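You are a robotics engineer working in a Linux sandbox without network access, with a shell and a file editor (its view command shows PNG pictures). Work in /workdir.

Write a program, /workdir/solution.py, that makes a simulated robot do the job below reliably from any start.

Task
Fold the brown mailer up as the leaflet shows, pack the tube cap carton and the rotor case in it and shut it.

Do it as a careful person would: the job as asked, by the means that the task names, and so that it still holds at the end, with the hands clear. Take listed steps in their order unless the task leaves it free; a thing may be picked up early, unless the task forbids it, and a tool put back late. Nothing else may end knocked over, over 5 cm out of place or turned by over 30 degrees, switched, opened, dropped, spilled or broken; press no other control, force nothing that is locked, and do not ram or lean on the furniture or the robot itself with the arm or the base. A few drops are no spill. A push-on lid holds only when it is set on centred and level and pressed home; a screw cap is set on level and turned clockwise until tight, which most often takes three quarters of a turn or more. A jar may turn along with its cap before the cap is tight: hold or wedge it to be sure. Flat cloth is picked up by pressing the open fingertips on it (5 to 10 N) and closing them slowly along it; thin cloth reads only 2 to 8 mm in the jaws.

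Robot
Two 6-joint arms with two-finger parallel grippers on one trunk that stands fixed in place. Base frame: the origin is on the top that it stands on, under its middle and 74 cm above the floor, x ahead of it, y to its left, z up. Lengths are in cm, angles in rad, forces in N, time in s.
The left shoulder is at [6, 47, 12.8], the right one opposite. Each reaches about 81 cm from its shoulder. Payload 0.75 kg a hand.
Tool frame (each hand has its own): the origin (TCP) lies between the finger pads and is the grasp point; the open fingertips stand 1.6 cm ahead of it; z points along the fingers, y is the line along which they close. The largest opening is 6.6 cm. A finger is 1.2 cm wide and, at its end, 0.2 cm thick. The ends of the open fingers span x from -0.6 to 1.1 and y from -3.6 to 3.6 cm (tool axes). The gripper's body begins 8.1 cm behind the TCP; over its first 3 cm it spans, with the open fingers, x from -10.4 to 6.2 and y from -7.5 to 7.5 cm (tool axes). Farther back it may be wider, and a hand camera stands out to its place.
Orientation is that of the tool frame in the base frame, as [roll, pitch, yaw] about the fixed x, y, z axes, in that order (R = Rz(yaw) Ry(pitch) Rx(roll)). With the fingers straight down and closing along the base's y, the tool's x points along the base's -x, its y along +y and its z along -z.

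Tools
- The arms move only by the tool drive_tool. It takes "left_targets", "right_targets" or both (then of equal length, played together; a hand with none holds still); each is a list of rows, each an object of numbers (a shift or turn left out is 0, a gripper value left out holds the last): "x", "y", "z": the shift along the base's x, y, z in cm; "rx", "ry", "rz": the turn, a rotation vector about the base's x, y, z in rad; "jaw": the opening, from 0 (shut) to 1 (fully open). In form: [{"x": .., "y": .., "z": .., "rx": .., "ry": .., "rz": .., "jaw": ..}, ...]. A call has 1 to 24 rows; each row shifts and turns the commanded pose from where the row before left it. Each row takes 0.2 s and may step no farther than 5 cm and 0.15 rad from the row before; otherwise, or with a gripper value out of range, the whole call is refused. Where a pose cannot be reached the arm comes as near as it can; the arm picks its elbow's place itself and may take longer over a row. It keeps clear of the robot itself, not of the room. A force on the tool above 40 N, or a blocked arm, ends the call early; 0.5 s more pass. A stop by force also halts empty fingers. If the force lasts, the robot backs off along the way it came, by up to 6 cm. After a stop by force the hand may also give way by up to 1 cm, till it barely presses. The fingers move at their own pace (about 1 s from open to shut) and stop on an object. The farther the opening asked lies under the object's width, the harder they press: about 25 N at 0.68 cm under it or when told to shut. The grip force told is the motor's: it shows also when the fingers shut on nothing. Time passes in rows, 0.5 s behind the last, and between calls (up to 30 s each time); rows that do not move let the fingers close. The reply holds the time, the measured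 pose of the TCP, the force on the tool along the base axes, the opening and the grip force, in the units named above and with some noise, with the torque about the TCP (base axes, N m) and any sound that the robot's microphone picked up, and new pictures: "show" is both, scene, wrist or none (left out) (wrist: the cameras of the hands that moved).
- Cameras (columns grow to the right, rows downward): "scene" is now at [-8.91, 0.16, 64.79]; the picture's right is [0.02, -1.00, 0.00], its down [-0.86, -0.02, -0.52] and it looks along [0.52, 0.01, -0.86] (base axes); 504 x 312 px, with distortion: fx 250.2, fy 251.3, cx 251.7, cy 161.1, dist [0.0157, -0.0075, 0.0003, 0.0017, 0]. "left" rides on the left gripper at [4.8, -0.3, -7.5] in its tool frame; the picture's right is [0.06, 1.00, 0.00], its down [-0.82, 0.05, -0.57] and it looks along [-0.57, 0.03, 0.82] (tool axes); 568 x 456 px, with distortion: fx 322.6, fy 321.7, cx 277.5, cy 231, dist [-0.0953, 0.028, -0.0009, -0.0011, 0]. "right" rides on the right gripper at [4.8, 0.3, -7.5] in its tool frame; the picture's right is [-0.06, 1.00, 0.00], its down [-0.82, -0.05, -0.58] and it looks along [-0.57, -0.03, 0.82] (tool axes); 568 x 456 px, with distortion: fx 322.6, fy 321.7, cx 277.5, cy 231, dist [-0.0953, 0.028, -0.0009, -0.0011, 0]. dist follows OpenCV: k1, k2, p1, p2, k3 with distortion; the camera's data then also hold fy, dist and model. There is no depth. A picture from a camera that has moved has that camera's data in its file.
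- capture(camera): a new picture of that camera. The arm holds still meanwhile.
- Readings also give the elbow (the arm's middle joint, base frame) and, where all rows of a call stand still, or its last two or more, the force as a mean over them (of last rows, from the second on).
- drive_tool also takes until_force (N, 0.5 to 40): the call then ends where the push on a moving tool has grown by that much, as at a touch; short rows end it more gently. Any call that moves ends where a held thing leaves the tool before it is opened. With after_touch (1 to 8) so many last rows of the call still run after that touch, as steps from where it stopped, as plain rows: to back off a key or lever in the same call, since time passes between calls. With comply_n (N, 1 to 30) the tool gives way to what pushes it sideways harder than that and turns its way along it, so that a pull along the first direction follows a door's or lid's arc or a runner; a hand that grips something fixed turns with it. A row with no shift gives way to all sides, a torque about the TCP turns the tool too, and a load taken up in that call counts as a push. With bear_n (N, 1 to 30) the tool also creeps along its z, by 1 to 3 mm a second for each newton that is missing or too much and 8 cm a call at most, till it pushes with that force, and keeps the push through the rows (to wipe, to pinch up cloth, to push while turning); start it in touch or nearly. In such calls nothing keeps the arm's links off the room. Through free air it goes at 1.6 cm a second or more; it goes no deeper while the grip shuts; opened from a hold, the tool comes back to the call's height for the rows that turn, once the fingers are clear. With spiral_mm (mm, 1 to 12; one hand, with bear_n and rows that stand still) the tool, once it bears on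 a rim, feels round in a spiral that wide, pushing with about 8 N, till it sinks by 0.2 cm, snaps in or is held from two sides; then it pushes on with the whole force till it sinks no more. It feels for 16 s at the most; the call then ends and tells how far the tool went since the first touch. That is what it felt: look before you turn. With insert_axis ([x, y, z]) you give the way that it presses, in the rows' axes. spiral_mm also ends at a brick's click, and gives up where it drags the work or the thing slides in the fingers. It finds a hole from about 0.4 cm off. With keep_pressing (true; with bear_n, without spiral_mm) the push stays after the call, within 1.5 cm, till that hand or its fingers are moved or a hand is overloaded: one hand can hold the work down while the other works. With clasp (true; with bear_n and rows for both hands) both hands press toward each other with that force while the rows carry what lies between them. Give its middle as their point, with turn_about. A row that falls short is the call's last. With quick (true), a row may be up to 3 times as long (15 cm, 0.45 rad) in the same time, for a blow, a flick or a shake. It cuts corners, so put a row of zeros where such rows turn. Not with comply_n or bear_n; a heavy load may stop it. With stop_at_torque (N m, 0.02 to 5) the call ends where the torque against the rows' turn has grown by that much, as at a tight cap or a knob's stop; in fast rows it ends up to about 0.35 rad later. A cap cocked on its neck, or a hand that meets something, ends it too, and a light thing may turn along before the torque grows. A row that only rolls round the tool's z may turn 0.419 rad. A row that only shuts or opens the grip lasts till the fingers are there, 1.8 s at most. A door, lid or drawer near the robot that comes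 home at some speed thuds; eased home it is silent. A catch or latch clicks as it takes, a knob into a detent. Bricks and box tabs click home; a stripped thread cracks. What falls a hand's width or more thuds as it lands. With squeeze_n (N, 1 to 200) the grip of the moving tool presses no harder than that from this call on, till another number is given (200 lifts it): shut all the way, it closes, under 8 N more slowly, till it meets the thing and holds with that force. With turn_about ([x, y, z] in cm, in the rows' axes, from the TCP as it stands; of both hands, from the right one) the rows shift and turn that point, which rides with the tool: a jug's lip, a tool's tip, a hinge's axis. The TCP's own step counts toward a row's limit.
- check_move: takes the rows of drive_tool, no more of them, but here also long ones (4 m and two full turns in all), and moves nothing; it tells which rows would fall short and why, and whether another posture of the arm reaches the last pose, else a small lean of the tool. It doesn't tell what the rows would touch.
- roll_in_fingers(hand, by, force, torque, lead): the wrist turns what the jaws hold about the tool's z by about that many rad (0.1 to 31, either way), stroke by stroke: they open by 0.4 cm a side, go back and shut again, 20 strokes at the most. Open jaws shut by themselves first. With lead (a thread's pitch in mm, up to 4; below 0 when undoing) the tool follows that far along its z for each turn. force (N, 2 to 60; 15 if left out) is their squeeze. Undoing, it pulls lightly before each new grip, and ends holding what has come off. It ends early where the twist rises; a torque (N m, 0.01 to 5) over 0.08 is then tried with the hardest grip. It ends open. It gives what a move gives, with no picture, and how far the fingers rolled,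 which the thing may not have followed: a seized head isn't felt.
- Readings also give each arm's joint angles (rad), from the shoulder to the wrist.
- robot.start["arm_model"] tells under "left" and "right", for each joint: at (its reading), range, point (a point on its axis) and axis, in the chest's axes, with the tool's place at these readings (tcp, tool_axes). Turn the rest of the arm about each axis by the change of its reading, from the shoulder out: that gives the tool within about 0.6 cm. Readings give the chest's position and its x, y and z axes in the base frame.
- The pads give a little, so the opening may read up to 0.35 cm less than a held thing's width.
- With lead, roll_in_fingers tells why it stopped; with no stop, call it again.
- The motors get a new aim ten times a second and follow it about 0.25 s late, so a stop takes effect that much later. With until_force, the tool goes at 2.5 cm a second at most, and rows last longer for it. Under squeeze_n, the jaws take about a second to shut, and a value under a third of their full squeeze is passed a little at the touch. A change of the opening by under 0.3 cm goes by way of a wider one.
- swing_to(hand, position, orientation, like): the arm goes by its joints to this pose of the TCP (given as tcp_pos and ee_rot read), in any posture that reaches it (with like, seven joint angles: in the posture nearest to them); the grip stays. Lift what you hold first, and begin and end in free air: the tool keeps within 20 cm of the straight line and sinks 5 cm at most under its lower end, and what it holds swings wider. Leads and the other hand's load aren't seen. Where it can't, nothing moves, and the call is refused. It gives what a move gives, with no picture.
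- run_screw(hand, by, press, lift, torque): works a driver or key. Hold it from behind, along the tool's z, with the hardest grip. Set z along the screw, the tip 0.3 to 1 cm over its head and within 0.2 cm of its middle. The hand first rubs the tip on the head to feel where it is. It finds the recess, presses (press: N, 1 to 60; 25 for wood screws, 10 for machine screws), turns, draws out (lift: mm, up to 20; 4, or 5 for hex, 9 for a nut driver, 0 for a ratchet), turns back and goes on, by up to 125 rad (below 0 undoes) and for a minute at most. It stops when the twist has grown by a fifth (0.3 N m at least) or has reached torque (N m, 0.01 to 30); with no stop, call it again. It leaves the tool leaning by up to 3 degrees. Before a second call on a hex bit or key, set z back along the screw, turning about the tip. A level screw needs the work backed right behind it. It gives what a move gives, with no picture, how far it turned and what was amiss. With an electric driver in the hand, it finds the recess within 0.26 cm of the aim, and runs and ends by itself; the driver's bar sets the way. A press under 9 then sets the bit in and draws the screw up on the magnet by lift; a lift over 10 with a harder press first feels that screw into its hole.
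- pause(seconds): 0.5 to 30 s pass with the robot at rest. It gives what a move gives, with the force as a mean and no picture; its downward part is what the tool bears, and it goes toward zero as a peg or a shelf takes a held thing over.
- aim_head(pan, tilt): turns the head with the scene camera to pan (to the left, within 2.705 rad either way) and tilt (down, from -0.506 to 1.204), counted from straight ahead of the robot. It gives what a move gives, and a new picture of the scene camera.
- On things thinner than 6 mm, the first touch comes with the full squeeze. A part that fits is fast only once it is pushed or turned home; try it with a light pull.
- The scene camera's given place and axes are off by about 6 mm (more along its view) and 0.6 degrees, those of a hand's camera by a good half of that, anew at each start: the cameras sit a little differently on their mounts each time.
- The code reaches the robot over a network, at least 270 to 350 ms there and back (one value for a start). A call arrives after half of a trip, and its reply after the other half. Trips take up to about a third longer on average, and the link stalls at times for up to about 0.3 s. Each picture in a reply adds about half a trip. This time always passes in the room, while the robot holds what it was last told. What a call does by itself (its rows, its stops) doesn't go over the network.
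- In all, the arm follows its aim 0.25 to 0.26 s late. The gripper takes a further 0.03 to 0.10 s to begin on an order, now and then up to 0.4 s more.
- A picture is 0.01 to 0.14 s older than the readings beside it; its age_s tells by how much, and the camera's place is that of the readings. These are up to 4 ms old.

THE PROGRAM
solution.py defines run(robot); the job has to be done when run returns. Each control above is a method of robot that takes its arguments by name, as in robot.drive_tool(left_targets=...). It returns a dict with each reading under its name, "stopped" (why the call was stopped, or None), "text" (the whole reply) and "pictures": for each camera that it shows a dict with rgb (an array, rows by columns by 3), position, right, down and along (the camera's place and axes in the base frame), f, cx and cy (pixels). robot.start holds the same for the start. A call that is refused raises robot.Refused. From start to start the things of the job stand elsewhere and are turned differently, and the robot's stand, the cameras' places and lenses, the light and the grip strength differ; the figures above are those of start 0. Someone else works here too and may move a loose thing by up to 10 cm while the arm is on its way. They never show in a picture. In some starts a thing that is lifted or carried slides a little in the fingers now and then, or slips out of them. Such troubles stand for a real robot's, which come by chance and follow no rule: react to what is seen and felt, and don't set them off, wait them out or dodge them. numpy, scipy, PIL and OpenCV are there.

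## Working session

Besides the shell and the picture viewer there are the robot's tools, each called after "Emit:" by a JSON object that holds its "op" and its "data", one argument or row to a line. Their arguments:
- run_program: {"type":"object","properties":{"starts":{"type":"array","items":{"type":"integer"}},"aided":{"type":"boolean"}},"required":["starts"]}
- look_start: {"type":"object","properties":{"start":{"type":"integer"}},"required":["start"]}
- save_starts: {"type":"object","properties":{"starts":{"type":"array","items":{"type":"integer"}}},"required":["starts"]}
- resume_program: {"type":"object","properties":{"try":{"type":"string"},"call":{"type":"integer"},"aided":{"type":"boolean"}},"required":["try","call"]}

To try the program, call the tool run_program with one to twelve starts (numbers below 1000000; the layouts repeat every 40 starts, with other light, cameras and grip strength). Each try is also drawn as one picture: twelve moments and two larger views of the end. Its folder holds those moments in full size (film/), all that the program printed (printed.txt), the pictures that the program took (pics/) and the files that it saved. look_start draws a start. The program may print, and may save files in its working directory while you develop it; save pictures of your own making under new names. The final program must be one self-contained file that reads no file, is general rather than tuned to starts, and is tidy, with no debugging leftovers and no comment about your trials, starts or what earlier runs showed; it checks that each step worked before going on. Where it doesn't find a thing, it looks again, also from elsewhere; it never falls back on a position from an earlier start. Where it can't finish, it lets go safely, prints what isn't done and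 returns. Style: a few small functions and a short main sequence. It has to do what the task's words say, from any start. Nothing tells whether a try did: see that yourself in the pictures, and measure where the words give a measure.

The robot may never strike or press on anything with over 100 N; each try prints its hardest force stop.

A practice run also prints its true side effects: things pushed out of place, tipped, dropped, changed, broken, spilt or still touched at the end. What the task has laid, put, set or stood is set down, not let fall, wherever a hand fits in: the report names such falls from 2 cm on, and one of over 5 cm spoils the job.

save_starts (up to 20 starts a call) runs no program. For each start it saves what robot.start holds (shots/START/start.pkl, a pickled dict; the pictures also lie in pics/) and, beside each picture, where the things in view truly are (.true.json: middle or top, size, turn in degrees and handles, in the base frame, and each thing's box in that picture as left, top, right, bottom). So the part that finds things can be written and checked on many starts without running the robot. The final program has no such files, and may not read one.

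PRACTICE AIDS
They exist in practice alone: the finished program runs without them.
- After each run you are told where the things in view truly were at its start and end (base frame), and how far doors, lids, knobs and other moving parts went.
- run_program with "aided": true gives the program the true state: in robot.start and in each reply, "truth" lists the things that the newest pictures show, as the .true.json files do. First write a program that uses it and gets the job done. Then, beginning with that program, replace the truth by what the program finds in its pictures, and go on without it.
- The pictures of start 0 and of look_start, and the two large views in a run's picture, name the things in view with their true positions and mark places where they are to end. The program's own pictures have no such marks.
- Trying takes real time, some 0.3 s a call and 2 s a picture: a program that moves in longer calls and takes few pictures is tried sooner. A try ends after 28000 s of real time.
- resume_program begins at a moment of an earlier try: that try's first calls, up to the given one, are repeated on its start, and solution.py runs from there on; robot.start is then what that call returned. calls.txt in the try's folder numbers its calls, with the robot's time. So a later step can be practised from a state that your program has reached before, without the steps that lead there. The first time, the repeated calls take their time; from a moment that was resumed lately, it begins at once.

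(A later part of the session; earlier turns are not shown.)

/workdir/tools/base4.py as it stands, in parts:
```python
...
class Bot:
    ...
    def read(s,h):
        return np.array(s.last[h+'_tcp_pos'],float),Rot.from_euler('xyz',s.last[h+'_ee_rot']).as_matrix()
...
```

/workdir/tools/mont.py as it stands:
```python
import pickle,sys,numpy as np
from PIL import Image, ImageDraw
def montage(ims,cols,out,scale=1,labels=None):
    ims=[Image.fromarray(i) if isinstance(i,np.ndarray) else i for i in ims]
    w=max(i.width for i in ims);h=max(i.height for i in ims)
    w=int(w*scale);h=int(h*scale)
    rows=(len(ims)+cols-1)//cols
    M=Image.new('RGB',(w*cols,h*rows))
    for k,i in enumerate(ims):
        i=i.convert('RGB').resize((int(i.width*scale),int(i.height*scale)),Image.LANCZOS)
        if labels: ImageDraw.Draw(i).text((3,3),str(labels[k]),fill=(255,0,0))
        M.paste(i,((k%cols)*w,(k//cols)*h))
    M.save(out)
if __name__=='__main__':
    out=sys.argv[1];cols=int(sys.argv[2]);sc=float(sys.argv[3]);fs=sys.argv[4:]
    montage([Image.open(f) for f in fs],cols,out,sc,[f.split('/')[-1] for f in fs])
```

```bash
cd /workdir && cat tools/base4.py | tail -c +29001; cat tools/dry.py; cat tools/l.sh
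```

```text
 T=H.pt(a,r,-np.interp(a,[40,110],[.35,.15])-back);w=max(T[2]+np.interp(a,[80,130],[1,0]),0)
        return Q@(T-y*w/2)+t,Q@frame(d*cs(tilt)[0]+U*cs(tilt)[1],y=flip*y),w
    p,R,w=pose(b.A.get('wing'+'RL'[s>0],0),1.5);b.jv(h,p-6*R[:,2],R,w=w);b.mv(h,p,step=2)
    for A in (np.linspace(10,60,7),np.linspace(67,120,8),np.linspace(127,min(peak,170),7)):
        P=[pose(a) for a in A];b.mv(h,[x[0] for x in P],[x[1] for x in P],w=[x[2] for x in P],step=2,show=show)
    if peak>170: b.jaw(h,0,show=show)
    P=[pose(a) for a in np.linspace(160,95,7)];b.mv(h,[x[0] for x in P],[x[1] for x in P],w=[x[2] for x in P],step=2)
    p,R=b.at(h);b.mv(h,p-7*R[:,2],step=2,show=show)
def ridge_tip(b,h,F=15,ln=48,u=0):
    s=-SIDE[h];z=np.array([0,-s*cs(ln)[1],-cs(ln)[0]]);R=frame(z,x=-U)
    b.jv(h,[u,13*s,13],R,w=0);p=b.touch(h,[u,8.15*s,6.2]);b.mv(h,p,F=-F*Z)
def straddle(b,h,W,show='wrist',v=0,side=15,flip=1,first=True):
    """rows: lid, flap, hand lean, extra gap"""
    s=-SIDE[h]
    def pose(l,f,ln,g):
        A={**b.A,'lid':l,'flap':f};R=lean(ln,side*s,flip*U);y=R[:,1]*flip;z=R[:,2]
        C=on('lid',A,-20.98,v,-.2);e=on('lid',A,-17.3,v,-.15)-C
        if e@y>0: e=z*3.7
        p=C+e;Q,t=place('flap',A);n=-Q[:,2];o=on('flap',A,-22,v,-.15)
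        w=min(6.6,((o-p)@n)/max(y@n,.05)+g);b.A.update(lid=l,flap=f)
        return p+y*w/2,R,w
    if first: p,R,w=pose(*W[0]);b.jv(h,p-1.5*U-6*R[:,2],R,w=w);b.mv(h,p-1.5*U,step=2)
    for seg in zip(W,W[1:]):
        P=[pose(*x) for x in np.linspace(*seg,8)[1:]];log('* w',[round(x[2],1) for x in P])
        b.mv(h,[x[0] for x in P],[x[1] for x in P],w=[x[2] for x in P],step=2,show=show)
def let_go(b,h,w=3,d=8,**kw):
    p,R=b.at(h,b.qnow(h));b.mv(h,p,R);leave(b,h,w,d,**kw)
def hold_front(b,h,ln=35,F=8):
    s=-SIDE[h];p,R=pinch_pose('front',b.A,9.0,2.8*s,[-cs(ln)[0],-s*cs(ln)[1],0],-s)
    b.jv(h,p-6*R[:,2],R,w=3);b.mv(h,p,step=2);b.jaw(h,0,squeeze_n=200);carry(b,h,'front',[{'front':91}],F=-F*Z)
def turn_wing(b,h,flip,peak=110,ln=45,show='wrist'):
    s=-SIDE[h];name='wing'+'RL'[s>0];a0=b.A[name];rest=.58*(peak-14)
    p,R=pinch_pose(name,b.A,-16.8,10.3*s,[cs(ln)[0],-s*cs(ln)[1],0],flip)
    b.jv(h,p-8*R[:,2],R,w=4);b.mv(h,p,step=2);b.jaw(h,0,show=show)
    carry(b,h,name,ramp(16,**{name:(a0,peak)}),show=show);carry(b,h,name,ramp(8,**{name:(peak,rest)}))
    leave(b,h,w=2.5,d=6,show=show)
def fold_wing(b,h,flip,peak=180,tilt=25,show='wrist',u=-15.5,r=3.8):
    s=-SIDE[h];Q,t=place('lid',b.A);H=Hinge([u,7.2*s,.15],s*V);name='wing'+'RL'[s>0]
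    def pose(a,back=0):
        yaw=np.interp(a,[0,110],[35,0]);d=-s*V*cs(yaw)[0]+Z*cs(yaw)[1];y=Z*cs(yaw)[0]+s*V*cs(yaw)[1]
        T=H.pt(a,r,-np.interp(a,[40,110],[.35,.15])-back);w=max(T[2]+np.interp(a,[80,130],[1,0]),0)
        return Q@(T-y*w/2)+t,Q@frame(d*cs(tilt)[0]+U*cs(tilt)[1],y=flip*y),w
    p,R,w=pose(b.A[name],1.5);b.jv(h,p-6*R[:,2],R,w=w);b.mv(h,p,step=2)
    for A in (np.linspace(b.A[name],120,10),np.linspace(127,min(peak,170),7)):
        P=[pose(a) for a in A];b.mv(h,[x[0] for x in P],[x[1] for x in P],w=[x[2] for x in P],step=2,show=show)
    P=[pose(a) for a in np.linspace(160,90,7)];b.mv(h,[x[0] for x in P],[x[1] for x in P],w=[x[2] for x in P],step=2)
    p,R=b.at(h);b.mv(h,p-7*R[:,2],step=2,show=show);b.A[name]=95
def lid_pose(b,h,l,off=0,at=7):
    s=-SIDE[h];k=np.interp(l,[-25,55],[0,1]);d=(1-k)*np.array([.57,-s*.76,-.3])+k*np.array([.3,-s*.5,-.8])
    return on('lid',{**b.A,'lid':l},-11.02-at,.5*s,-.35-off),frame(d,x=s*np.array([.8,s*.6,0]))
def push_lid(b,h,l1,show='wrist',F=None):
    P=[lid_pose(b,h,l) for l in np.linspace(b.A['lid'],l1,12)];b.A['lid']=l1
    b.mv(h,[x[0] for x in P],[x[1] for x in P],step=2,show=show,F=F)
def flap_pose(b,h,l,f,off=0,r=2.8):
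    s=-SIDE[h];return on('flap',{**b.A,'lid':l,'flap':f},-20.98-r,1*s,-.3-off),frame([-.62,-s*.5,-.6],x=np.array([-.6,s*.8,0])*FB)
def tuck_pose(h,A,l,f,ln,r=3.0,side=8,flip=1,wmax=5.0):
    """front fingertip on the flap's outside, the other as near to the lid as it may come"""
    s=-SIDE[h];A={**A,'lid':l,'flap':f};R=lean(ln,side*s,flip*U);y=R[:,1]*flip
    p=on('flap',A,-20.98-r,s*1.0,-.15);Q,t=place('lid',A);n=-Q[:,2];o=on('lid',A,-18,0,-.15)
    w=((p-o)@n-.1)/(y@n);w=min(max(w,2.5),wmax)
    return p-y*w/2,R,w
def tuck(b,h,W,show='wrist',first=True,flip=1):
    if first: p,R,w=tuck_pose(h,b.A,*W[0],flip=flip);b.jv(h,p-6*R[:,2],R,w=w);b.mv(h,p-1*R[:,2],step=2)
    for seg in zip(W,W[1:]):
        P=[tuck_pose(h,b.A,*x,flip=flip) for x in np.linspace(*seg,8)[1:]];b.A.update(lid=seg[1][0],flap=seg[1][1]);log('* w',[round(float(x[2]),1) for x in P])
        b.mv(h,[x[0] for x in P],[x[1] for x in P],w=[x[2] for x in P],step=2,show=show)
def home(b,h,l0=70,ln0=30,show='wrist',at=-17.8):
    s=-SIDE[h];P=[]
    for l,ln,w in np.linspace((l0,ln0,b.w[h]),(92,8,5.6),9)[1:]:
        R=lean(ln,8*s,U);P.append((on('lid',{**b.A,'lid':l},at,s*1.0,-.15)+R[:,1]*w/2,R,w))
    for Q in (P[:4],P[4:]): b.mv(h,[x[0] for x in Q],[x[1] for x in Q],w=[b.w[h]]+[x[2] for x in Q],F=-4*Z,step=2,show=show)
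"""kinematic dry run of solution.py: python3 tools/dry.py [snap.pkl]; reports reach + clearances (uses b.A fold angles)"""
import sys,pickle,numpy as np,os
from scipy.spatial.transform import Rotation as Rot
from scipy.spatial import cKDTree
src=open('/workdir/solution.py').read();os.makedirs('/tmp/dry',exist_ok=True)
start=pickle.load(open(sys.argv[1] if len(sys.argv)>1 else '/workdir/shots/37/start.pkl','rb'));start=start[0] if isinstance(start,tuple) else start
if 'truth' not in start:
    import json;start['truth']=json.load(open('/workdir/shots/37/pics/000_scene.true.json'))['things']
os.chdir('/tmp/dry');G={};exec(src,G)
class Stub:
    class Refused(Exception): pass
    def __init__(s): s.start=start;s.pose={};s.q={};s.w={'left':6.6,'right':6.6};s.t=0
    def reply(s):
        r=dict(start);r.update(t=s.t,stopped=None,text='',pictures={})
        for h,(p,R) in s.pose.items():
            r[h+'_contact_force']=[0,0,0];r[h+'_tcp_pos']=p;r[h+'_ee_rot']=Rot.from_matrix(R).as_euler('xyz');r[h+'_joint angles']=np.insert(s.q[h],2,0);r[h+'_grip_width']=max(s.w[h],.25) if s.w[h]>0 else (5.5 if s.sq<100 else .25)
        return r
    sq=200
    def swing_to(s,hand,position,orientation,like):
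        s.pose[hand]=(np.array(position),Rot.from_euler('xyz',orientation).as_matrix());s.q[hand]=G['ik'](hand,*s.pose[hand],np.delete(like,2));return s.reply()
    def drive_tool(s,left_targets=None,right_targets=None,squeeze_n=None,**kw):
        s.sq=squeeze_n or s.sq
        for h,rows in (('left',left_targets),('right',right_targets)):
            for r in rows or []:
                p,R=s.pose[h];s.pose[h]=(p+[r['x'],r['y'],r['z']],Rot.from_rotvec([r['rx'],r['ry'],r['rz']]).as_matrix()@R)
                q=G['ik'](h,*s.pose[h],s.q[h]);s.q[h]=s.q[h] if q is None else q
                if 'jaw' in r: s.w[h]=r['jaw']*6.6
        s.t+=.2*len(left_targets or right_targets)+.8;return s.reply()
    def capture(s,camera): return s.reply()
    def pause(s,seconds): return s.reply()
Bot=G['Bot'];play=Bot.play;out=[]
def pts(b,h,q,w):
    p,R=G['fk'](h,q);return [((x@R.T+p)-b.c)@b.M for x in G['hand_points'](w)]
def play2(b,paths,**kw):
    w0=dict(b.w);q0=dict(b.q);A0=dict(getattr(b,'Aprev',b.A));r=play(b,paths,**kw);A1=b.A;b.Aprev=dict(A1)
    for h,P in paths.items():
        m={};o=G['OTHER'][h];ot=cKDTree(np.vstack(pts(b,o,b.q[o],b.w[o])))
        for i,(q,F) in enumerate(P):
            k=(i+1)/len(P);A={n:A0.get(n,0)+(A1.get(n,0)-A0.get(n,0))*k for n in A1}
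            f,body=pts(b,h,q,w0[h]+(b.w[h]-w0[h])*k);W=np.vstack([f,body])@b.M.T+b.c
            c={'table':body[:,2].min(),'hand':ot.query(np.vstack([f,body]))[0].min()-.5,'post':np.hypot(W[:,0],W[:,1]).min()-4.5,'q5x10':abs(q[4])*3,'lim':10*min((q-G['LIMITS'][:,0]).min(),(G['LIMITS'][:,1]-q).min())}
            for n in G['PANELS']:
                if G['on'](n,A,*G['PANELS'][n][3].mean(0))[2]>.5:
                    c['B:'+n]=G['panel_dist'](n,A,body).min();c['f:'+n]=G['panel_dist'](n,A,f).min()+.7
            for n,x in c.items(): m[n]=min(m.get(n,99),x)
        bad={n:round(float(x-(.7 if n[:2]=='f:' else 0)),1) for n,x in m.items() if x<1}
        f=sys._getframe(1)
        while f.f_back and f.f_code.co_name in ('mv','jv','jaw','up','touch','turn','play2'): f=f.f_back
        if bad or '-v' in sys.argv: print(f'{b.last["t"]:.0f} {f.f_code.co_name}:{f.f_lineno} {h[0]}',b.at(h)[0].round(1),str(bad).replace("'",''))
    return r
Bot.play=play2
stub=Stub()
if "STATE" in G:
    import base64;S=pickle.loads(base64.b64decode(G["STATE"]));stub.pose=dict(S["cmd"]);stub.q=dict(S["q"]);stub.w=dict(S["w"]);stub.start=stub.reply()
try: G["run"](stub)
except Exception as e:
    import traceback;print(' < '.join(f'{f.name}:{f.lineno}' for f in traceback.extract_tb(e.__traceback__)[::-1]),repr(e)[:300])
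#!/bin/bash
# compact log: each truth line with the move before it
d=$(ls -d /workdir/runs/* | tail -1); echo $d; tail -3 $d/printed.txt 2>/dev/null | cut -c1-250
python3 - $d <<'P'
import sys,re,os
L=[l.rstrip() for l in open(sys.argv[1]+'/log.txt')];out=[];prev={}
for i,l in enumerate(L):
    if l.startswith('   #'):
        t=l.split();keep=[]
        for x in t:
            if '=' in x:
                k,v=x.split('=')
                if prev.get(k)==v: continue
                prev[k]=v
            keep.append(x)
        m=L[i-1] if i and not L[i-1].startswith('   #') else ''
        m=re.sub(r'-?\d+\.\d+',lambda x:f'{float(x[0]):.1f}',re.sub(r' +',' ',re.sub(r' to \[.*?\]','',m))).replace('[ ','[').replace(' ]',']')
        out.append(m[:150]+' '+' '.join(keep).replace(', 0.2]',']'))
    elif 'stop' in l or 'short' in l or l.startswith('*'): out.append(l[:260])
print('\n'.join(out[-int(os.environ.get('N',45)):]))
P
if [ -n "$1" ]; then cd $d/pics; python3 /workdir/tools/mont.py /workdir/v/a.png ${2:-4} ${3:-0.7} $(ls $1 | grep -v ^000 | tail -${K:-16}); fi
```

```bash
cd /workdir && ls runs/059* ; for r in 034 035 036 053 054 055 058 059; do d=$(ls -d runs/$r* | head -1); echo "== $d"; f=$(ls $d/*.py $d/../$r*/solution.py 2>/dev/null | head -1); [ -n "$f" ] && awk '/^def run\(/{p=1} p' $f | grep -v '^STATE' | cut -c1-260; done; awk '/^def run\(/{p=1} p' solution.py | grep -v '^STATE' | cut -c1-260
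```

```text
calls.txt
film
film.png
log.txt
pics
printed.txt
snap91.pkl
snap92.pkl
snap93.pkl
snap94.pkl
snap95.pkl
snap96.pkl
snap97.pkl
solution.py
state.pkl
== runs/034_start37
def run(robot):
    b=begin(robot);sync(b,'scene')
    if DRY: b.A.update(front=72,wingL=18,innerL=21,innerR=21);b.c=np.array([22.1,3.1,0]);b.M=np.eye(3)
    h='left';H=Hinge([-16.5,7.2,.15],V)
    a0=b.A['wingL'];b.A['wingL']=43
    go(b,h,[-16,12,10],H.hand(20,1,-10),-1)
    press(b,'right',(-1.5,1),20,0,V)
    grab(b,h,H,a0,4.9,43,flip=1,side=-14,show='wrist')
    B=Hinge([-5.16,0,.15],-U)
    for a in (3,6,10,15,22,30):
        carry(b,h,'wingL',[dict(back=a)],F=2*B.normal(a),show='both')
== runs/035_start37
def run(robot):
    b=begin(robot);sync(b,'scene')
    if DRY: b.A.update(front=72,wingL=18,innerL=21,innerR=21);b.c=np.array([22.1,3.1,0]);b.M=np.eye(3)
    press(b,'right',(-2,0),22,0,V)
    shift(b,np.array([32,0,0])-b.c,['right'],show='scene');sync(b)
    h='left';H=Hinge([-16.5,7.2,.15],V)
    a0=b.A['wingL'];b.A['wingL']=43
    go(b,h,[-16,12,10],H.hand(20,1,-10),-1)
    grab(b,h,H,a0,4.9,43,flip=1,side=-5,show='wrist')
    B=Hinge([-5.16,0,.15],-U)
    for a0,a1,w0,w1 in ((0,25,43,22),(25,55,22,8),(55,90,8,0)):
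        As=ramp(6,back=(a0,a1),wingL=(w0,w1));carry(b,h,'wingL',As,F=[3*B.normal(A['back']) for A in As],show='both')
        if a1==55: shift(b,[-6.5,0,0],['left','right'],show='scene')
    b.mv(h,b.at(h)[0],F=-10*Z+4*U)
    b.up('right',9,d=[7,0,0]);b.jv('right',[3,-28,18],DOWN,show='scene')
    for a0,a1,l0,l1,F in ((90,128,0,0,-8*Z+2*U),(128,135,0,-45,-12*Z),(135,160,-45,-70,-10*Z)):
        As=ramp(7,back=(a0,a1),lid=(l0,l1));carry(b,h,'wingL',As,F=F,show='both')
    carry(b,h,'wingL',ramp(12,back=(160,85),lid=(-70,-32)),F=-4*Z,show='both')
    leave(b,h,d=4,show='both')
== runs/036_start37
def run(robot):
    b=begin(robot);sync(b,'scene')
    if DRY: b.A.update(front=70,back=79,lid=-28,flap=-20,wingL=8,innerL=21,innerR=21);b.c=np.array([21.3,1,0]);b.M=rot(Z,-6)
    press(b,'right',(0,-11.5),0,-30,-U)
    shift(b,[4.5,0,0],['right'],show='scene');sync(b)
    ear(b,'left','bearL',33,1,143);ear(b,'left','fearL',12,-1)
    b.up('right',10,d=[0,-6,0]);b.jv('right',[3,-28,18],DOWN,show='scene');sync(b)
    press(b,'left',(0,12.5),0,30,U)
    ear(b,'right','bearR',33,-1,143);ear(b,'right','fearR',12,1)
    b.up('left',10,d=[0,6,0]);b.jv('left',[3,28,18],DOWN,show='scene')
== runs/053_start37
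def run(robot):
    b=begin(robot);h='right';s=-1
    sync(b,'scene');b.A.update(front=83,back=86,lid=-25,fearR=60,bearR=60,innerR=20)
    ridge(b,'left',1,ln=35)
    poke(b,h,'bearR',145);poke(b,h,'fearR',145)
    side_up(b,h,s);sync(b)
    break_top(b,h,s)

== runs/054_start37
def run(robot):
    b=begin(robot);h='right';s=-1
    W=[(44,40,17,4,28,2),(80,62,24,4,28,1),(88,66,26,4,28,0),(91,80,30,4,25,0),(91,85,55,4,20,0),(91,85,72,4.2,10,0),(91,80,92,4.6,0,0)]
    roll_over(b,h,s,W)
    b.mv(h,[0,8*s,1.5],lean(0,0,V),w=[b.w[h],0],F=-3*Z,tail=3,show='wrist')
    p=b.now(h)
    for ln in (-8,-16):
        b.mv(h,p,lean(0,ln*s,V),F=-8*Z,tail=1,show='wrist')
    b.mv(h,[0,8*s,1.5],lean(0,0,V),w=[1.5,3],tail=3,show='wrist')
    b.mv(h,[0,8*s,9],w=3,show='wrist')

== runs/055_start37
def run(robot):
    b=begin(robot)
    b.up('right',8,d=[0,-10,0]);b.up('left',8,d=[0,12,0],w=6.6);b.jv('left',[3,28,18],DOWN);b.jv('right',[3,-28,18],DOWN,show='scene')
    b.A.update(front=84,back=85,lid=-25,flap=-20,wingL=8,wingR=1,**{n+k:90 for n in ('outer','top','inner','fear','bear') for k in 'LR'});sync(b)
    log('*',b.A['flap'])
    hold_front(b,'right')
    fold_flap(b,'left',flip=1,peak=128)
    fold_wing(b,'left',1)

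== runs/058_start37
def run(robot):
    b=begin(robot)
    b.A.update(flap=65,wingL=98,lid=-25)
    let_go(b,'right');b.jv('right',[3,-28,18],DOWN)
    go(b,'left',[3,24,20],DOWN,1);sync(b,'scene')
    hold_front(b,'left')
    turn_wing(b,'right',-1,ln=27,peak=50)
    go(b,'right',[-8,-22,16],frame([0,1,-.4],y=U),-1);b.A['wingR']=20
    fold_wing(b,'right',-1,peak=170)
    go(b,'right',[0,-22,24],DOWN,1)
    let_go(b,'left');b.jv('left',[3,28,18],DOWN,show='scene');sync(b)
    ridge_tip(b,'left')
    b.jv('right',[-3,-5,27],DOWN,show='wrist');sync(b)
    tuck(b,'right',[(b.A['lid'],b.A['flap'],-5),(0,72,0),(25,80,0),(40,95,8),(50,110,18),(62,110,28),(72,104,30)])

== runs/059_start37
def run(robot):
    b=begin(robot)
    tuck(b,'right',[(62,110,28),(72,113,30)],first=False)
    home(b,'right',72)
    b.mv('right',b.at('right')[0],F=-10*Z,show='wrist')
    b.up('right',6,show='wrist');b.up('left',6,d=[0,6,0],show='scene')
    robot.pause(seconds=5);b.snap()

def run(robot):
    b=begin(robot)
    tuck(b,'right',[(62,110,28),(72,113,30)],first=False)
    home(b,'right',72)
    b.mv('right',b.at('right')[0],F=-10*Z,show='wrist')
    b.up('right',6,show='wrist');b.up('left',6,d=[0,6,0],show='scene')
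    robot.pause(seconds=5);b.snap()
```

```bash
cd /workdir && python3 -c "
import pickle
r=pickle.load(open('shots/37/start.pkl','rb'))
print(r.keys()); print(r['text'])
r=pickle.load(open('runs/'+sorted(__import__('os').listdir('runs'))[-1]+'/snap01.pkl','rb')) if 0 else None
"; ls runs | tail -5; ls runs/$(ls runs | tail -1); head -5 runs/$(ls runs | tail -1)/calls.txt | cut -c1-250; tail -3 runs/$(ls runs | tail -1)/calls.txt | cut -c1-250; grep -h -o -E "(stopped|Stopped|fell short|short)[^|]{0,160}" runs/*/log.txt | sed -E 's/[0-9.]+/N/g' | sort | uniq -c | sort -rn | head -20
```

```text
dict_keys(['stopped', 'text', 't', 'left_tcp_pos', 'left_ee_rot', 'left_contact_force', 'left_ft_torque', 'left_grip_width', 'left_gripper_force', 'left_joint angles', 'left_elbow', 'right_tcp_pos', 'right_ee_rot', 'right_contact_force', 'right_ft_torque', 'right_grip_width', 'right_gripper_force', 'right_joint angles', 'right_elbow', 'chest position', 'chest axes', 'head pan, tilt', 'pictures', 'arm_model'])
t: 0.0
left_tcp_pos: [32.25, 14.31, 24.94]
left_ee_rot: [3.131, -0.009, 3.137]
left_contact_force: [0.6, -0.1, -1.0]
left_ft_torque: [0.02, 0.04, 0.02]
left_grip_width: 6.59
left_gripper_force: 0.0
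left_joint angles: [0.894, 0.225, 0.0, 1.204, 0.002, 1.726, 0.888]
left_elbow: [13.79, 37.19, 40.68]
right_tcp_pos: [26.65, -10.94, 20.52]
right_ee_rot: [-3.13, -0.009, -3.138]
right_contact_force: [-0.1, -0.5, 0.3]
right_ft_torque: [0.0, 0.02, 0.0]
right_grip_width: 6.59
right_gripper_force: 0.2
right_joint angles: [1.049, 0.202, 0.0, 1.386, 0.002, 1.569, 1.045]
right_elbow: [11.9, -36.71, 41.01]
chest position: [0.01, 0.0, 12.8]
chest axes: [[1.0, -0.0002, 0.0], [0.0002, 1.0, 0.0], [0.0, 0.0, 1.0]]
head pan, tilt: [0.056, 0.949]
055_start37
056_start37
057_start37
058_start37
059_start37
calls.txt
film
film.png
log.txt
pics
printed.txt
snap91.pkl
snap92.pkl
snap93.pkl
snap94.pkl
snap95.pkl
snap96.pkl
snap97.pkl
solution.py
state.pkl
1 1.8 s swing_to
2 3.5 s swing_to
3 3.9 s capture
4 6.2 s drive_tool
5 7.7 s drive_tool
330 849.2 s drive_tool
331 855.1 s pause
332 855.5 s capture
      8 stopped in row N (right hand): the force on the tool passed its limit at N N (the readings are from after the stop); the commanded pose is now the measured one
      8 stopped in row N (left hand): the held thing left the tool; the commanded pose is now the measured one
      4 stopped in row N (left hand): the force on the tool passed its limit at N N (the readings are from after the stop); the commanded pose is now the measured one
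      2 stopped in row N (right hand): the held thing left the tool; the commanded pose is now the measured one
      2 short: row N (row N: the arm would meet the robot's body; short by N cm and N rad; no clear posture reaches the last pose from here)
      2 short: row N (row N: the arm is stretched; short by N cm and N rad; no clear posture reaches the last pose from here)
      2 short by N cm and N rad)
```

```bash
cd /workdir && for r in 030 031 032 033 044 048 050 051; do d=$(ls -d runs/$r* | head -1); echo "== $d"; awk '/^def run\(/{p=1} p' $d/solution.py | grep -v '^STATE' | cut -c1-220; done; awk '/^def poke/{p=1;print;next} /^def /{p=0} p' runs/053_start37/solution.py; grep -h "short" runs/*/log.txt | cut -c60-400 | head -6;  grep -h "heard" runs/*/log.txt | cut -c60-300 | sed -E 's/[0-9.]+/N/g' | sort | uniq -c | head
```

```text
== runs/030_start37
def run(robot):
    b=begin(robot);sync(b,'scene')
    h='right'
    clamp(b,h,np.array([11,-3.,0]),U,42,show='wrist');sync(b)
    if DRY: b.A['front']=20
    H=Hinge([5.16,-3,.15],U)
    a0=b.A['front'];b.A['front']=50
    grab(b,h,H,a0,5.84,50,side=20,show='wrist')
    b.A['front']=135;A=np.linspace(50,135,16)[1:]
    b.mv(h,[H.pt(a,3.5) for a in A],[H.hand(a,1,np.interp(a,[50,100],[20,20])) for a in A],F=-6*Z,step=2,show='wrist')
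    p=H.pt(135,3.5);A=np.linspace(135,90,8)[1:];W=[2.3*cs(135-a)[1]+1.1 for a in A]
    b.mv(h,[p+H.normal(a)*(w/2-.15) for a,w in zip(A,W)],[H.hand(a,1,20) for a in A],w=[.3]+W,F=-5*Z,step=2,show='wrist')
    b.tip[h]=np.array([0,-W[-1]/2,1.6]);b.A['front']=175
    b.mv(h,[H.pt(a,3.5,-.15) for a in (145,155,165,175)],F=[-f*Z for f in (6,8,10,14)],show='wrist')
    b.A['front']=100;b.mv(h,[H.pt(a,3.5,-.15) for a in (165,150,135,120,105,90)],w=[W[-1],6],show='wrist');b.up(h,8,show='both')
== runs/031_start37
def run(robot):
    b=begin(robot);sync(b,'scene')
    h='right'
    if DRY: b.A['front']=20
    H=Hinge([5.16,-3,.15],U)
    a0=b.A['front'];b.A['front']=50
    grab(b,h,H,a0,5.84,50,side=20,show='wrist')
    b.A['front']=135;A=np.linspace(50,135,16)[1:]
    b.mv(h,[H.pt(a,3.5) for a in A],[H.hand(a,1,np.interp(a,[50,100],[20,20])) for a in A],F=-6*Z,step=2,show='wrist')
    p=H.pt(135,3.5);A=np.linspace(135,90,8)[1:];W=[2.3*cs(135-a)[1]+1.1 for a in A]
    b.mv(h,[p+H.normal(a)*(w/2-.15) for a,w in zip(A,W)],[H.hand(a,1,20) for a in A],w=[.3]+W,F=-5*Z,step=2,show='wrist')
    b.tip[h]=np.array([0,-W[-1]/2,1.6]);b.A['front']=175
    b.mv(h,[H.pt(a,3.5,-.15) for a in (145,155,165,175)],F=[-f*Z for f in (6,8,10,14)],show='wrist')
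    b.A['front']=100;b.mv(h,[H.pt(a,3.5,-.15) for a in (165,150,135,120,105,90)],w=[W[-1],6],show='wrist');b.up(h,8,show='both')
== runs/032_start37
def run(robot):
    b=begin(robot);sync(b,'scene')
    if DRY: b.A.update(front=72,wingL=18,innerL=21,innerR=21);b.c=np.array([18.1,2.8,0]);b.M=np.eye(3)
    press(b,'right',(-1,0),10,0,V,F=10)
    p=b.at('right')[0];b.mv('right',p+[5,0,0],F=-10*Z+4*U);b.mv('right',p+[5,0,0],F=-3*Z,tail=0);b.up('right',10,show='wrist');sync(b)
    if DRY: b.c=np.array([23.1,2.8,0])
    h='left';H=Hinge([-17,7.2,.15],V)
    a0=b.A['wingL'];b.A['wingL']=45
    go(b,h,[-16,12,10],H.hand(20,1,-10),-1)
    press(b,'right',(-1.5,1),20,0,V)
    grab(b,h,H,a0,4.9,45,flip=1,side=-14,show='wrist')
    B=Hinge([-5.16,0,.15],-U)
    for a0,a1,w0,w1 in ((0,45,45,22),(45,90,22,0)):
        As=ramp(8,back=(a0,a1),wingL=(w0,w1));carry(b,h,'wingL',As,F=[4*B.normal(A['back']) for A in As],show='both')
    b.mv(h,b.at(h)[0],F=-10*Z+4*U)
    b.up('right',9,d=[6,-8,0]);b.jv('right',[3,-28,18],DOWN,show='scene')
    for a0,a1,l0,l1 in ((90,125,0,-20),(125,160,-20,-50)):
        As=ramp(7,back=(a0,a1),lid=(l0,l1));carry(b,h,'wingL',As,F=-10*Z+2*U,show='both')
    carry(b,h,'wingL',ramp(12,back=(160,85),lid=(-50,-21)),F=-4*Z,show='both')
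    leave(b,h,d=7,show='both')
== runs/033_start37
def run(robot):
    b=begin(robot);sync(b,'scene')
    if DRY: b.A.update(front=72,wingL=18,innerL=21,innerR=21);b.c=np.array([22.1,3.1,0]);b.M=np.eye(3)
    h='left';H=Hinge([-16.5,7.2,.15],V)
    a0=b.A['wingL'];b.A['wingL']=43
    go(b,h,[-16,12,10],H.hand(20,1,-10),-1)
    press(b,'right',(-1.5,1),20,0,V)
    grab(b,h,H,a0,4.9,43,flip=1,side=-14,show='wrist')
    B=Hinge([-5.16,0,.15],-U)
    for a0,a1,w0,w1 in ((0,45,43,22),(45,90,22,0)):
        As=ramp(8,back=(a0,a1),wingL=(w0,w1));carry(b,h,'wingL',As,F=[4*B.normal(A['back']) for A in As],show='both')
    b.mv(h,b.at(h)[0],F=-10*Z+4*U)
    b.up('right',9,d=[7,-8,0]);b.jv('right',[3,-28,18],DOWN,show='scene')
    for a0,a1,l0,l1,F in ((90,128,0,0,-8*Z+2*U),(128,135,0,-45,-12*Z),(135,160,-45,-70,-10*Z)):
        As=ramp(7,back=(a0,a1),lid=(l0,l1));carry(b,h,'wingL',As,F=F,show='both')
    carry(b,h,'wingL',ramp(12,back=(160,85),lid=(-70,-32)),F=-4*Z,show='both')
    leave(b,h,d=5,show='both')
== runs/044_start37
def run(robot):
    b=begin(robot);sync(b,'scene')
    press(b,'left',(-8.5,3),-12,30,U,w=4)
    h='right';H=Hinge([5.16,-3,.15],U);r=4.8
    Rf=lambda a:lean(np.interp(a,[72,110,180],[42,15,5]),-15,V)
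    tip=TIP+[.6,0,0]
    b.jv(h,H.pt(72,r,-2)+3*Z,Rf(72),tip,w=2);b.mv(h,H.pt(72,r,-.6))
    for a1,F,T in ((134,5,0),(134,5,0),(134,5,30),(142,12,0),(142,12,30)):
        A=np.linspace(72,a1,10)[1:]
        b.mv(h,[H.pt(a,r,-.15) for a in A],[Rf(a) for a in A],F=[np.interp(a,[72,125,a1],[1,4,F])*H.normal(a) for a in A],show='wrist')
        if T: robot.pause(seconds=T);b.snap('right')
        A=A[::-1]
        b.mv(h,[H.pt(a,r,-.15) for a in A]+[H.pt(72,r,-.6)],[Rf(a) for a in A]+[Rf(72)],show='wrist')
    for i in range(3): robot.pause(seconds=30);b.snap('right')
== runs/048_start37
def run(robot):
    b=begin(robot);h='left';s=1;k='L'
    b.up('left',3,d=[0,8,0]);b.up('right',9,d=[0,-3,0]);b.A.update(front=68,back=72,fearR=77,bearR=75,lid=-26,flap=-20)
    brace(b,'right',-1,show='wrist')
    W=[(46,43,21,4,28,2),(80,65,26,4,28,1),(88,66,26,4,28,0),(91,80,30,4,25,0),(91,85,55,4,20,0),(91,85,72,4,10,0),(91,85,88,4,0,0)]
    roll_over(b,h,1,W[:3]);upright(b,'right',-1,show='both');roll_over(b,h,1,W[2:],first=False)
    b.mv(h,[0,8,2.1],lean(0,0,V),w=[b.w[h],0],F=-3*Z,tail=3,show='wrist');log('*',extra(b.last)[:200])
    b.jaw(h,3,show='wrist');b.up(h,8,show='wrist')
    b.jv('left',[3,28,18],DOWN);b.up('right',12,d=[0,-3,0]);b.jv('right',[3,-28,18],DOWN,show='scene')

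== runs/050_start37
def run(robot):
    b=begin(robot);h='left';s=1;k='L'
    p,R=b.at(h)
    b.mv(h,[0,7.9,3.2],lean(0,0,V),tail=2,show='wrist')
    b.jaw(h,0,squeeze_n=8,show='wrist')
    for F in (10,18,26):
        b.mv(h,[0,8.0,3.2],lean(0,0,V),F=-F*Z,tail=3,show='wrist')
    b.jaw(h,0,squeeze_n=200,show='wrist')
    p=b.now(h)
    for ln in (-5,-10,-15):
        b.mv(h,p,lean(0,ln,V),F=-20*Z,tail=3,show='wrist')
    b.jaw(h,4,show='wrist')
    for t in b.last['truth']:
        if 'right' in t['name']: log('*',t['name'],t['centre'],t['pivot'],t['now'])

== runs/051_start37
def run(robot):
    b=begin(robot);h='left';s=1;k='L'
    b.mv(h,[0,8,3],lean(0,0,V),w=4,show='wrist')
    b.mv(h,[0,8,9],show='wrist')
    b.mv(h,[0,7.9,8],lean(0,0,V),w=0,tail=3)
    b.mv(h,[0,7.9,6.3],F=-4*Z,step=.4,show='wrist')
    for F in (10,16,22):
        b.mv(h,[0,7.9,6.2],F=-F*Z,tail=3,show='wrist')
    b.up(h,5,show='wrist')
    b.jaw('right',4);b.up('right',10,d=[0,-3,0],show='both')
    b.jv('left',[3,28,18],DOWN);b.jv('right',[3,-28,18],DOWN,show='scene')

def poke(b,h,name,peak=130):
    sg=1 if name[0]=='f' else -1;R=lean(15,-12,U)
    P=lambda a:on(name,{**b.A,name:a},sg*8.3,-11.6,-.45)
    b.jv(h,P(35)+6*Z,R,w=0);b.mv(h,P(35),step=2)
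    for i in range(3): b.mv(h,[P(a) for a in np.r_[np.linspace(60,peak,8),np.linspace(peak,60,5)]],show='wrist')
    b.up(h,6)
et the robot's body; short by 3.7 cm and 0.0 rad; no clear posture reaches the last pose from here)
ched; short by 27.3 cm and 0.0 rad; no clear posture reaches the last pose from here)
et the robot's body; short by 3.9 cm and 0.0 rad; no clear posture reaches the last pose from here)
ched; short by 27.3 cm and 0.0 rad; no clear posture reaches the last pose from here)
 [0. 0. 0.] F 5 w 6.34 right hand out of reach, approached as far as the arm can: row 6 (row 6: the arm would meet the other arm; short by 0.5 cm and 0.0 rad)
0. 0. 0.] F 3 w 0.19 right hand out of reach, approached as far as the arm can: row 3 (row 3: the arm can't take that pose from this posture; short by 0.2 cm and 0.052 rad)
      1 -N -N -N] F N w N heard: click
      1 N -N -N] F N w N heard: click
```

```bash
cd /workdir && python3 - <<'E'
import pickle,json
r,_=pickle.load(open('runs/059_start37/snap95.pkl','rb'))
print(r['text']); print([k for k in r]); print({k:v for k,v in list(r['pictures'].values())[0].items() if k!='rgb'})
for t in r['truth']: print(t)
print(open('shots/37/pics/000_scene.true.json').read()[:100])
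E
cat runs/059_start37/printed.txt | head -20
```

```text
t: 846.4
left_tcp_pos: [23.53, 13.71, 6.52]
left_ee_rot: [-2.332, 0.008, -3.065]
left_contact_force: [0.5, 0.3, 1.5]
left_ft_torque: [-0.04, 0.05, -0.02]
left_grip_width: 0.0
left_gripper_force: 25.6
left_joint angles: [0.857, -0.024, 0.0, 2.449, 1.541, 0.442, -0.445]
left_elbow: [9.4, 43.0, 42.9]
right_tcp_pos: [28.18, 2.39, 13.83]
right_ee_rot: [-2.967, -0.164, 1.611]
right_contact_force: [-0.7, 0.4, -2.7]
right_ft_torque: [0.14, -0.04, -0.02]
right_grip_width: 5.6
right_gripper_force: 0.0
right_joint angles: [1.063, 0.654, 0.0, 0.908, 0.234, 1.531, 2.576]
right_elbow: [17.19, -26.91, 33.01]
right joints allow a turn about the tool's z of: [0.349, -5.585]
chest position: [0.01, 0.0, 12.8]
chest axes: [[1.0, 0.0, 0.0], [0.0, 1.0, 0.0], [0.0, 0.0, 1.0]]
head pan, tilt: [0.056, 0.949]
['stopped', 'text', 't', 'left_tcp_pos', 'left_ee_rot', 'left_contact_force', 'left_ft_torque', 'left_grip_width', 'left_gripper_force', 'left_joint angles', 'left_elbow', 'right_tcp_pos', 'right_ee_rot', 'right_contact_force', 'right_ft_torque', 'right_grip_width', 'right_gripper_force', 'right_joint angles', 'right_elbow', "right joints allow a turn about the tool's z of", 'chest position', 'chest axes', 'head pan, tilt', 'truth', 'pictures']
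{'position': array([29.73,  5.97, 21.79]), 'right': array([ 0.9835,  0.0086, -0.181 ]), 'down': array([ 0.0877, -0.8969,  0.4334]), 'along': array([-0.1586, -0.4421, -0.8829]), 'f': 322.6, 'cx': 277.5, 'cy': 231.0, 'fy': 321.7, 'dist': array([-0.0953,  0.028 , -0.0009, -0.0011,  0.    ]), 'model': 'radial', 'age_s': 0.034}
{'name': 'brown mailer', 'centre': [23.8, 3.4, 0.2], 'size': [16.6, 10.3, 0.3], 'yaw': 93.0, 'tilt': 0, 'foot_top_z': [0.0, 0.3]}
{'name': 'tube cap carton', 'centre': [18.8, 30.3, 0.9], 'size': [8.0, 4.8, 1.8], 'yaw': 23.0, 'tilt': 0, 'foot_top_z': [0.0, 1.8]}
{'name': 'rotor case', 'centre': [18.2, -29.6, 0.9], 'size': [7.2, 4.4, 1.8], 'yaw': 30.0, 'tilt': 0, 'foot_top_z': [0.0, 1.8]}
{'name': 'brown mailer right wall top', 'centre': [23.4, 11.4, 6.1], 'moves': 'turns', 'axis': [1.0, 0.06, 0.0], 'pivot': [23.4, 11.8, 6.1], 'now': 87.7, 'shut_open': [90.0, 0.0]}
{'name': 'brown mailer right outer wall', 'centre': [23.4, 11.7, 3.1], 'moves': 'turns', 'axis': [1.0, 0.06, 0.0], 'pivot': [23.4, 11.7, 0.2], 'now': 89.5, 'shut_open': [90.0, 0.0]}
{'name': 'brown mailer right inner wall', 'centre': [23.4, 11.0, 3.2], 'handles': [[23.4, 11.0, 1.1]], 'moves': 'turns', 'axis': [1.0, 0.06, 0.0], 'pivot': [23.4, 11.1, 6.1], 'now': 91.6, 'shut_open': [90.0, 0.0]}
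{'name': 'brown mailer right lid wing', 'centre': [23.4, 10.3, 3.7], 'handles': [[24.3, 10.1, 1.6]], 'moves': 'turns', 'axis': [-1.0, -0.06, 0.05], 'pivot': [23.3, 10.6, 5.8], 'now': 97.6, 'shut_open': [90.0, 0.0]}
{'name': 'brown mailer right back ear', 'centre': [20.6, 11.2, 2.9], 'handles': [[22.3, 11.4, 2.5]], 'moves': 'turns', 'axis': [-0.02, 0.0, -1.0], 'pivot': [18.3, 11.1, 3.2], 'now': 89.4, 'shut_open': [90.0, 0.0]}
{'name': 'brown mailer lid', 'centre': [23.8, 3.4, 5.8], 'moves': 'turns', 'axis': [-0.06, 1.0, 0.0], 'pivot': [18.8, 3.1, 6.1], 'now': 91.3, 'shut_open': [90.0, 0.0]}
{'name': 'brown mailer front wall', 'centre': [29.3, 3.7, 3.0], 'moves': 'turns', 'axis': [0.06, -1.0, 0.0], 'pivot': [29.0, 3.7, 0.2], 'now': 83.2, 'shut_open': [90.0, 0.0]}
{'name': 'brown mailer tuck flap', 'centre': [28.7, 3.7, 3.0], 'handles': [[28.7, 3.7, 1.2]], 'moves': 'turns', 'axis': [-0.06, 1.0, 0.0], 'pivot': [28.8, 3.7, 5.6], 'now': 88.0, 'shut_open': [90.0, 0.0]}
{'name': 'brown mailer left wall top', 'centre': [24.3, -4.6, 6.1], 'moves': 'turns', 'axis': [-1.0, -0.06, 0.0], 'pivot': [24.3, -5.0, 6.1], 'now': 86.3, 'shut_open': [90.0, 0.0]}
{'name': 'brown mailer back wall', 'centre': [18.8, 3.1, 3.1], 'moves': 'turns', 'axis': [-0.06, 1.0, 0.0], 'pivot': [18.7, 3.1, 0.2], 'now': 91.3, 'shut_open': [90.0, 0.0]}
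{'name': 'brown mailer left lid wing', 'centre': [24.1, -3.7, 3.7], 'handles': [[25.0, -3.6, 1.6]], 'moves': 'turns', 'axis': [1.0, 0.06, -0.05], 'pivot': [24.1, -3.8, 5.8], 'now': 91.4, 'shut_open': [90.0, 0.0]}
{'name': 'brown mailer left front ear', 'centre': [27.5, -4.4, 3.2], 'handles': [[25.8, -4.5, 3.0]], 'moves': 'turns', 'axis': [-0.12, -0.01, -0.99], 'pivot': [29.8, -4.3, 3.2], 'now': 89.4, 'shut_open': [90.0, 0.0]}
{'name': 'brown mailer left inner wall', 'centre': [24.3, -4.2, 3.2], 'handles': [[24.3, -4.2, 1.1]], 'moves': 'turns', 'axis': [-1.0, -0.06, 0.0], 'pivot': [24.3, -4.3, 6.1], 'now': 93.0, 'shut_open': [90.0, 0.0]}
{"time_s": 0.0, "things": [{"name": "brown mailer", "centre": [22.7, 2.4, 0.2], "size": [16.6, 10.3,
```

```bash
cd /workdir && cut -c1-200 runs/035_start37/log.txt | head -42; awk '/^def run\(/{p=1} p' runs/009_start37/solution.py | cut -c1-200
```

```text
   #1 [22.1, 3.1, 0.2] y88 t0  front=72 innerR=21 innerL=21 wingL=18
157 r to [-2.   0.   9.3] err [-0.32 -0.01  0.01] push [ 0.3 -1.4  1.6] F 10 w 6.59 
159 r to [-2.  -0.   1.5] err [-0.35  0.12  0.  ] push [1.7 0.1 3.2] F 3 w 6.59 
161 r to [-2.  -0.   0.3] err [-0.25  0.03 -0.2 ] push [ 1.2 -0.3 -1.3] F 9 w 6.56 
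162 r to [-2.25  0.03  0.1 ] err [-0.    0.01 -0.02] push [ 0.5  1.1 -9.7] F 22 w 6.56 
166 r to [ 7.75 -2.72  0.1 ] err [-2.15  1.05 -0.06] push [ 9.3 -0.8  7.2] F 19 w 6.59 
   #2 [29.5, 1.5, 0.2] y87 t0  front=71
* go [ 1.16 -0.23  2.86 -0.39 -0.74 -1.43]
172 l to [-16.85  13.53   3.81] err [-0.03 -0.05  0.01] push [-9.  22.6 14.1] F 4 w 2.11 
174 l to [-16.5   10.62   1.09] err [ 0.14 -0.11  0.01] push [ 1.4 -3.8 -2.1] F 3 w 2.11 
   #3 [29.5, 1.5, 0.2] y87 t0  front=71 wingL=18
175 l to [-16.5   10.77   1.02] err [-0.02 -0.07 -0.  ] push [-1.2  5.   2.8] F 3 w 0.86 
178 l to [-16.5    9.79   2.57] err [0.04 0.01 0.01] push [-3.4  6.4  3.9] F 3 w 0.19 
   #4 [29.6, 1.5, 0.2] y87 t0  front=71 wingL=42
* depth 1.3555662015215355
180 l to [-14.89  10.49   6.13] err [0.46 0.06 0.16] push [ -0.2 -16.1  -4. ] F 5 w 0.19 
   #5 [29.8, 1.5, 0.2] y87 t0  back=25 front=71 wingL=22 flap=-20
183 l to [-11.27  10.71   9.71] err [ 0.5  -0.   -0.03] push [-0.1  1.4  2.6] F 3 w 0.19 
   #6 [30.0, 1.4, 0.2] y87 t0  back=52 front=71 lid=4 wingL=8 flap=-20
186 l to [-17.77  10.37   9.71] err [ 1.01  0.12 -0.12] push [ -1.  -27.8  -2.8] F 14 w 0.19 
186 r to [-6.16 -1.72  0.1 ] err [-0.6   0.51  0.04] push [ 2.7 -1.3 -2.7] F 15 w 6.56 
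   #7 [24.4, 1.5, 0.2] y86 t0  back=49 front=70 lid=5 wingL=6 flap=-20
189 l to [-5.18 10.74 11.49] err [ 0.46 -0.04  0.08] push [ 1.   0.4 -0.4] F 5 w 0.19 
   #8 [24.4, 1.3, 0.2] y87 t0  back=80 front=70 lid=10 innerL=20
191 l to [-5.18 10.74 11.49] err [ 0.72 -0.07  0.02] push [ 3.1 -9.7 -7. ] F 23 w 0.22 
194 r to [ 7.33 -1.38  9.1 ] err [0.21 0.11 0.03] push [1.4 1.9 2.1] F 13 w 6.59 
197 r to [  3. -28.  18.] err [ 0.03 -0.14  0.09] push [ 0.2  0.5 -2.5] F 6 w 6.59 
   #9 [25.0, 1.6, 0.2] y91 t1  back=79 front=70 innerR=20 lid=12 innerL=20 wingL=4 flap=-20
200 l to [ 1.82 10.74  9.08] err [ 1.07  0.29 -0.8 ] push [-1.5 -8.4 -3.1] F 10 w 0.22 
   #10 [24.4, 1.4, 0.2] y95 t0  back=132 front=70 innerR=20 innerL=20 wingL=6 flap=-20
202 l to [-1.02 10.74  9.77] err [ 0.76  0.5  -0.59] push [ -1.9 -15.5  -5.8] F 15 w 0.22 
   #11 [24.4, 1.6, 0.6] y98 t3  back=140 front=70 innerR=20 lid=-45 bearL=-6 innerL=20 wingL=9 outerL=3 flap=-20
205 l to [ 0.35 10.74  7.63] err [1.01 0.19 0.54] push [ -0.3 -17.1  -8.2] F 31 w 0.45 
   #12 [24.5, 1.2, 0.4] y99 t2  back=147 front=70 innerR=20 lid=-42 bearL=-22 innerL=20 wingL=13 outerL=2 flap=-20
209 l to [-8.97 10.74 10.36] err [-0.08 -0.03 -0.17] push [ 0.3  1.5 -1.8] F 5 w 0.19 
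   #13 [21.4, 1.0, 0.4] y85 t2  back=95 front=70 innerR=20 lid=-44 bearL=-10 innerL=20 outerL=2 flap=-20
211 l to [-8.97 10.74 10.36] err [-0.18  0.2  -0.69] push [-0.4  3.8 -0.6] F 2 w 3.01 
213 l to [-9.17 14.73 10.64] err [-0.06 -0.13 -0.17] push [-2.  21.2  1. ] F 6 w 3.01 
   #14 [21.3, 1.0, 0.2] y84 t0  back=79 front=70 innerR=20 lid=-28 bearL=-10 innerL=20 wingL=8 flap=-20
def run(robot):
    b=Bot(robot)
    c,M=mailer(robot.start)
    rng=np.random.default_rng(1)
    data=[]
    def jmove(h,q,**kw):
        q0=ik(h,*b.cmd[h],joints(b.last,h))
        n=max(1,int(np.ceil(np.abs(q-q0).max()/0.07)))
        r=b.path(**{h:[fk(h,q0+(q-q0)*k/n) for k in range(1,n+1)]},**kw)
        data.append((h,b.cmd[h],r)); return r
    b.go(left=([25,35,22],DOWN)); b.go(right=([25,-35,22],DOWN))
    for h in ('right','left'):
        s=SIDE[h]; home=joints(b.last,h)
        n=0
        while n<16:
            el=np.radians(rng.uniform(40,90)); az=s*np.radians(rng.uniform(30,130))
            z=np.array([np.cos(el)*np.cos(az),np.cos(el)*np.sin(az),-np.sin(el)])
            R=frame(z,x=[-np.cos(az),-np.sin(az),-0.01])@rz(rng.uniform(-1.7,1.7))
            p=c+[rng.uniform(-4,10),-s*rng.uniform(-4,14),rng.uniform(7,13)]
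            cam=p+R@[4.8,0,-7.5]; al=R@[-.57,0,.82]; al2=R@unit([-.3,0,.95])
            hit=cam-al2*cam[2]/al2[2]
            if al2[2]>-0.5 or np.linalg.norm(hit-c)>9: continue
            q=iks(h,p,R)
            if not q or q[0][4]<0.3 or abs(q[0][3])>1.4 or (p-20*z)[0]<14: continue
            n+=1
            jmove(h,q[0],tail=2,show='wrist')
            if n%4==0:
                for k in range(4): jmove(h,q[0]+rng.normal(0,0.03,6)*[1,1,1,2,2,2],tail=2)
        jmove(h,home)
    pickle.dump((robot.start,data),open('data.pkl','wb'))
```

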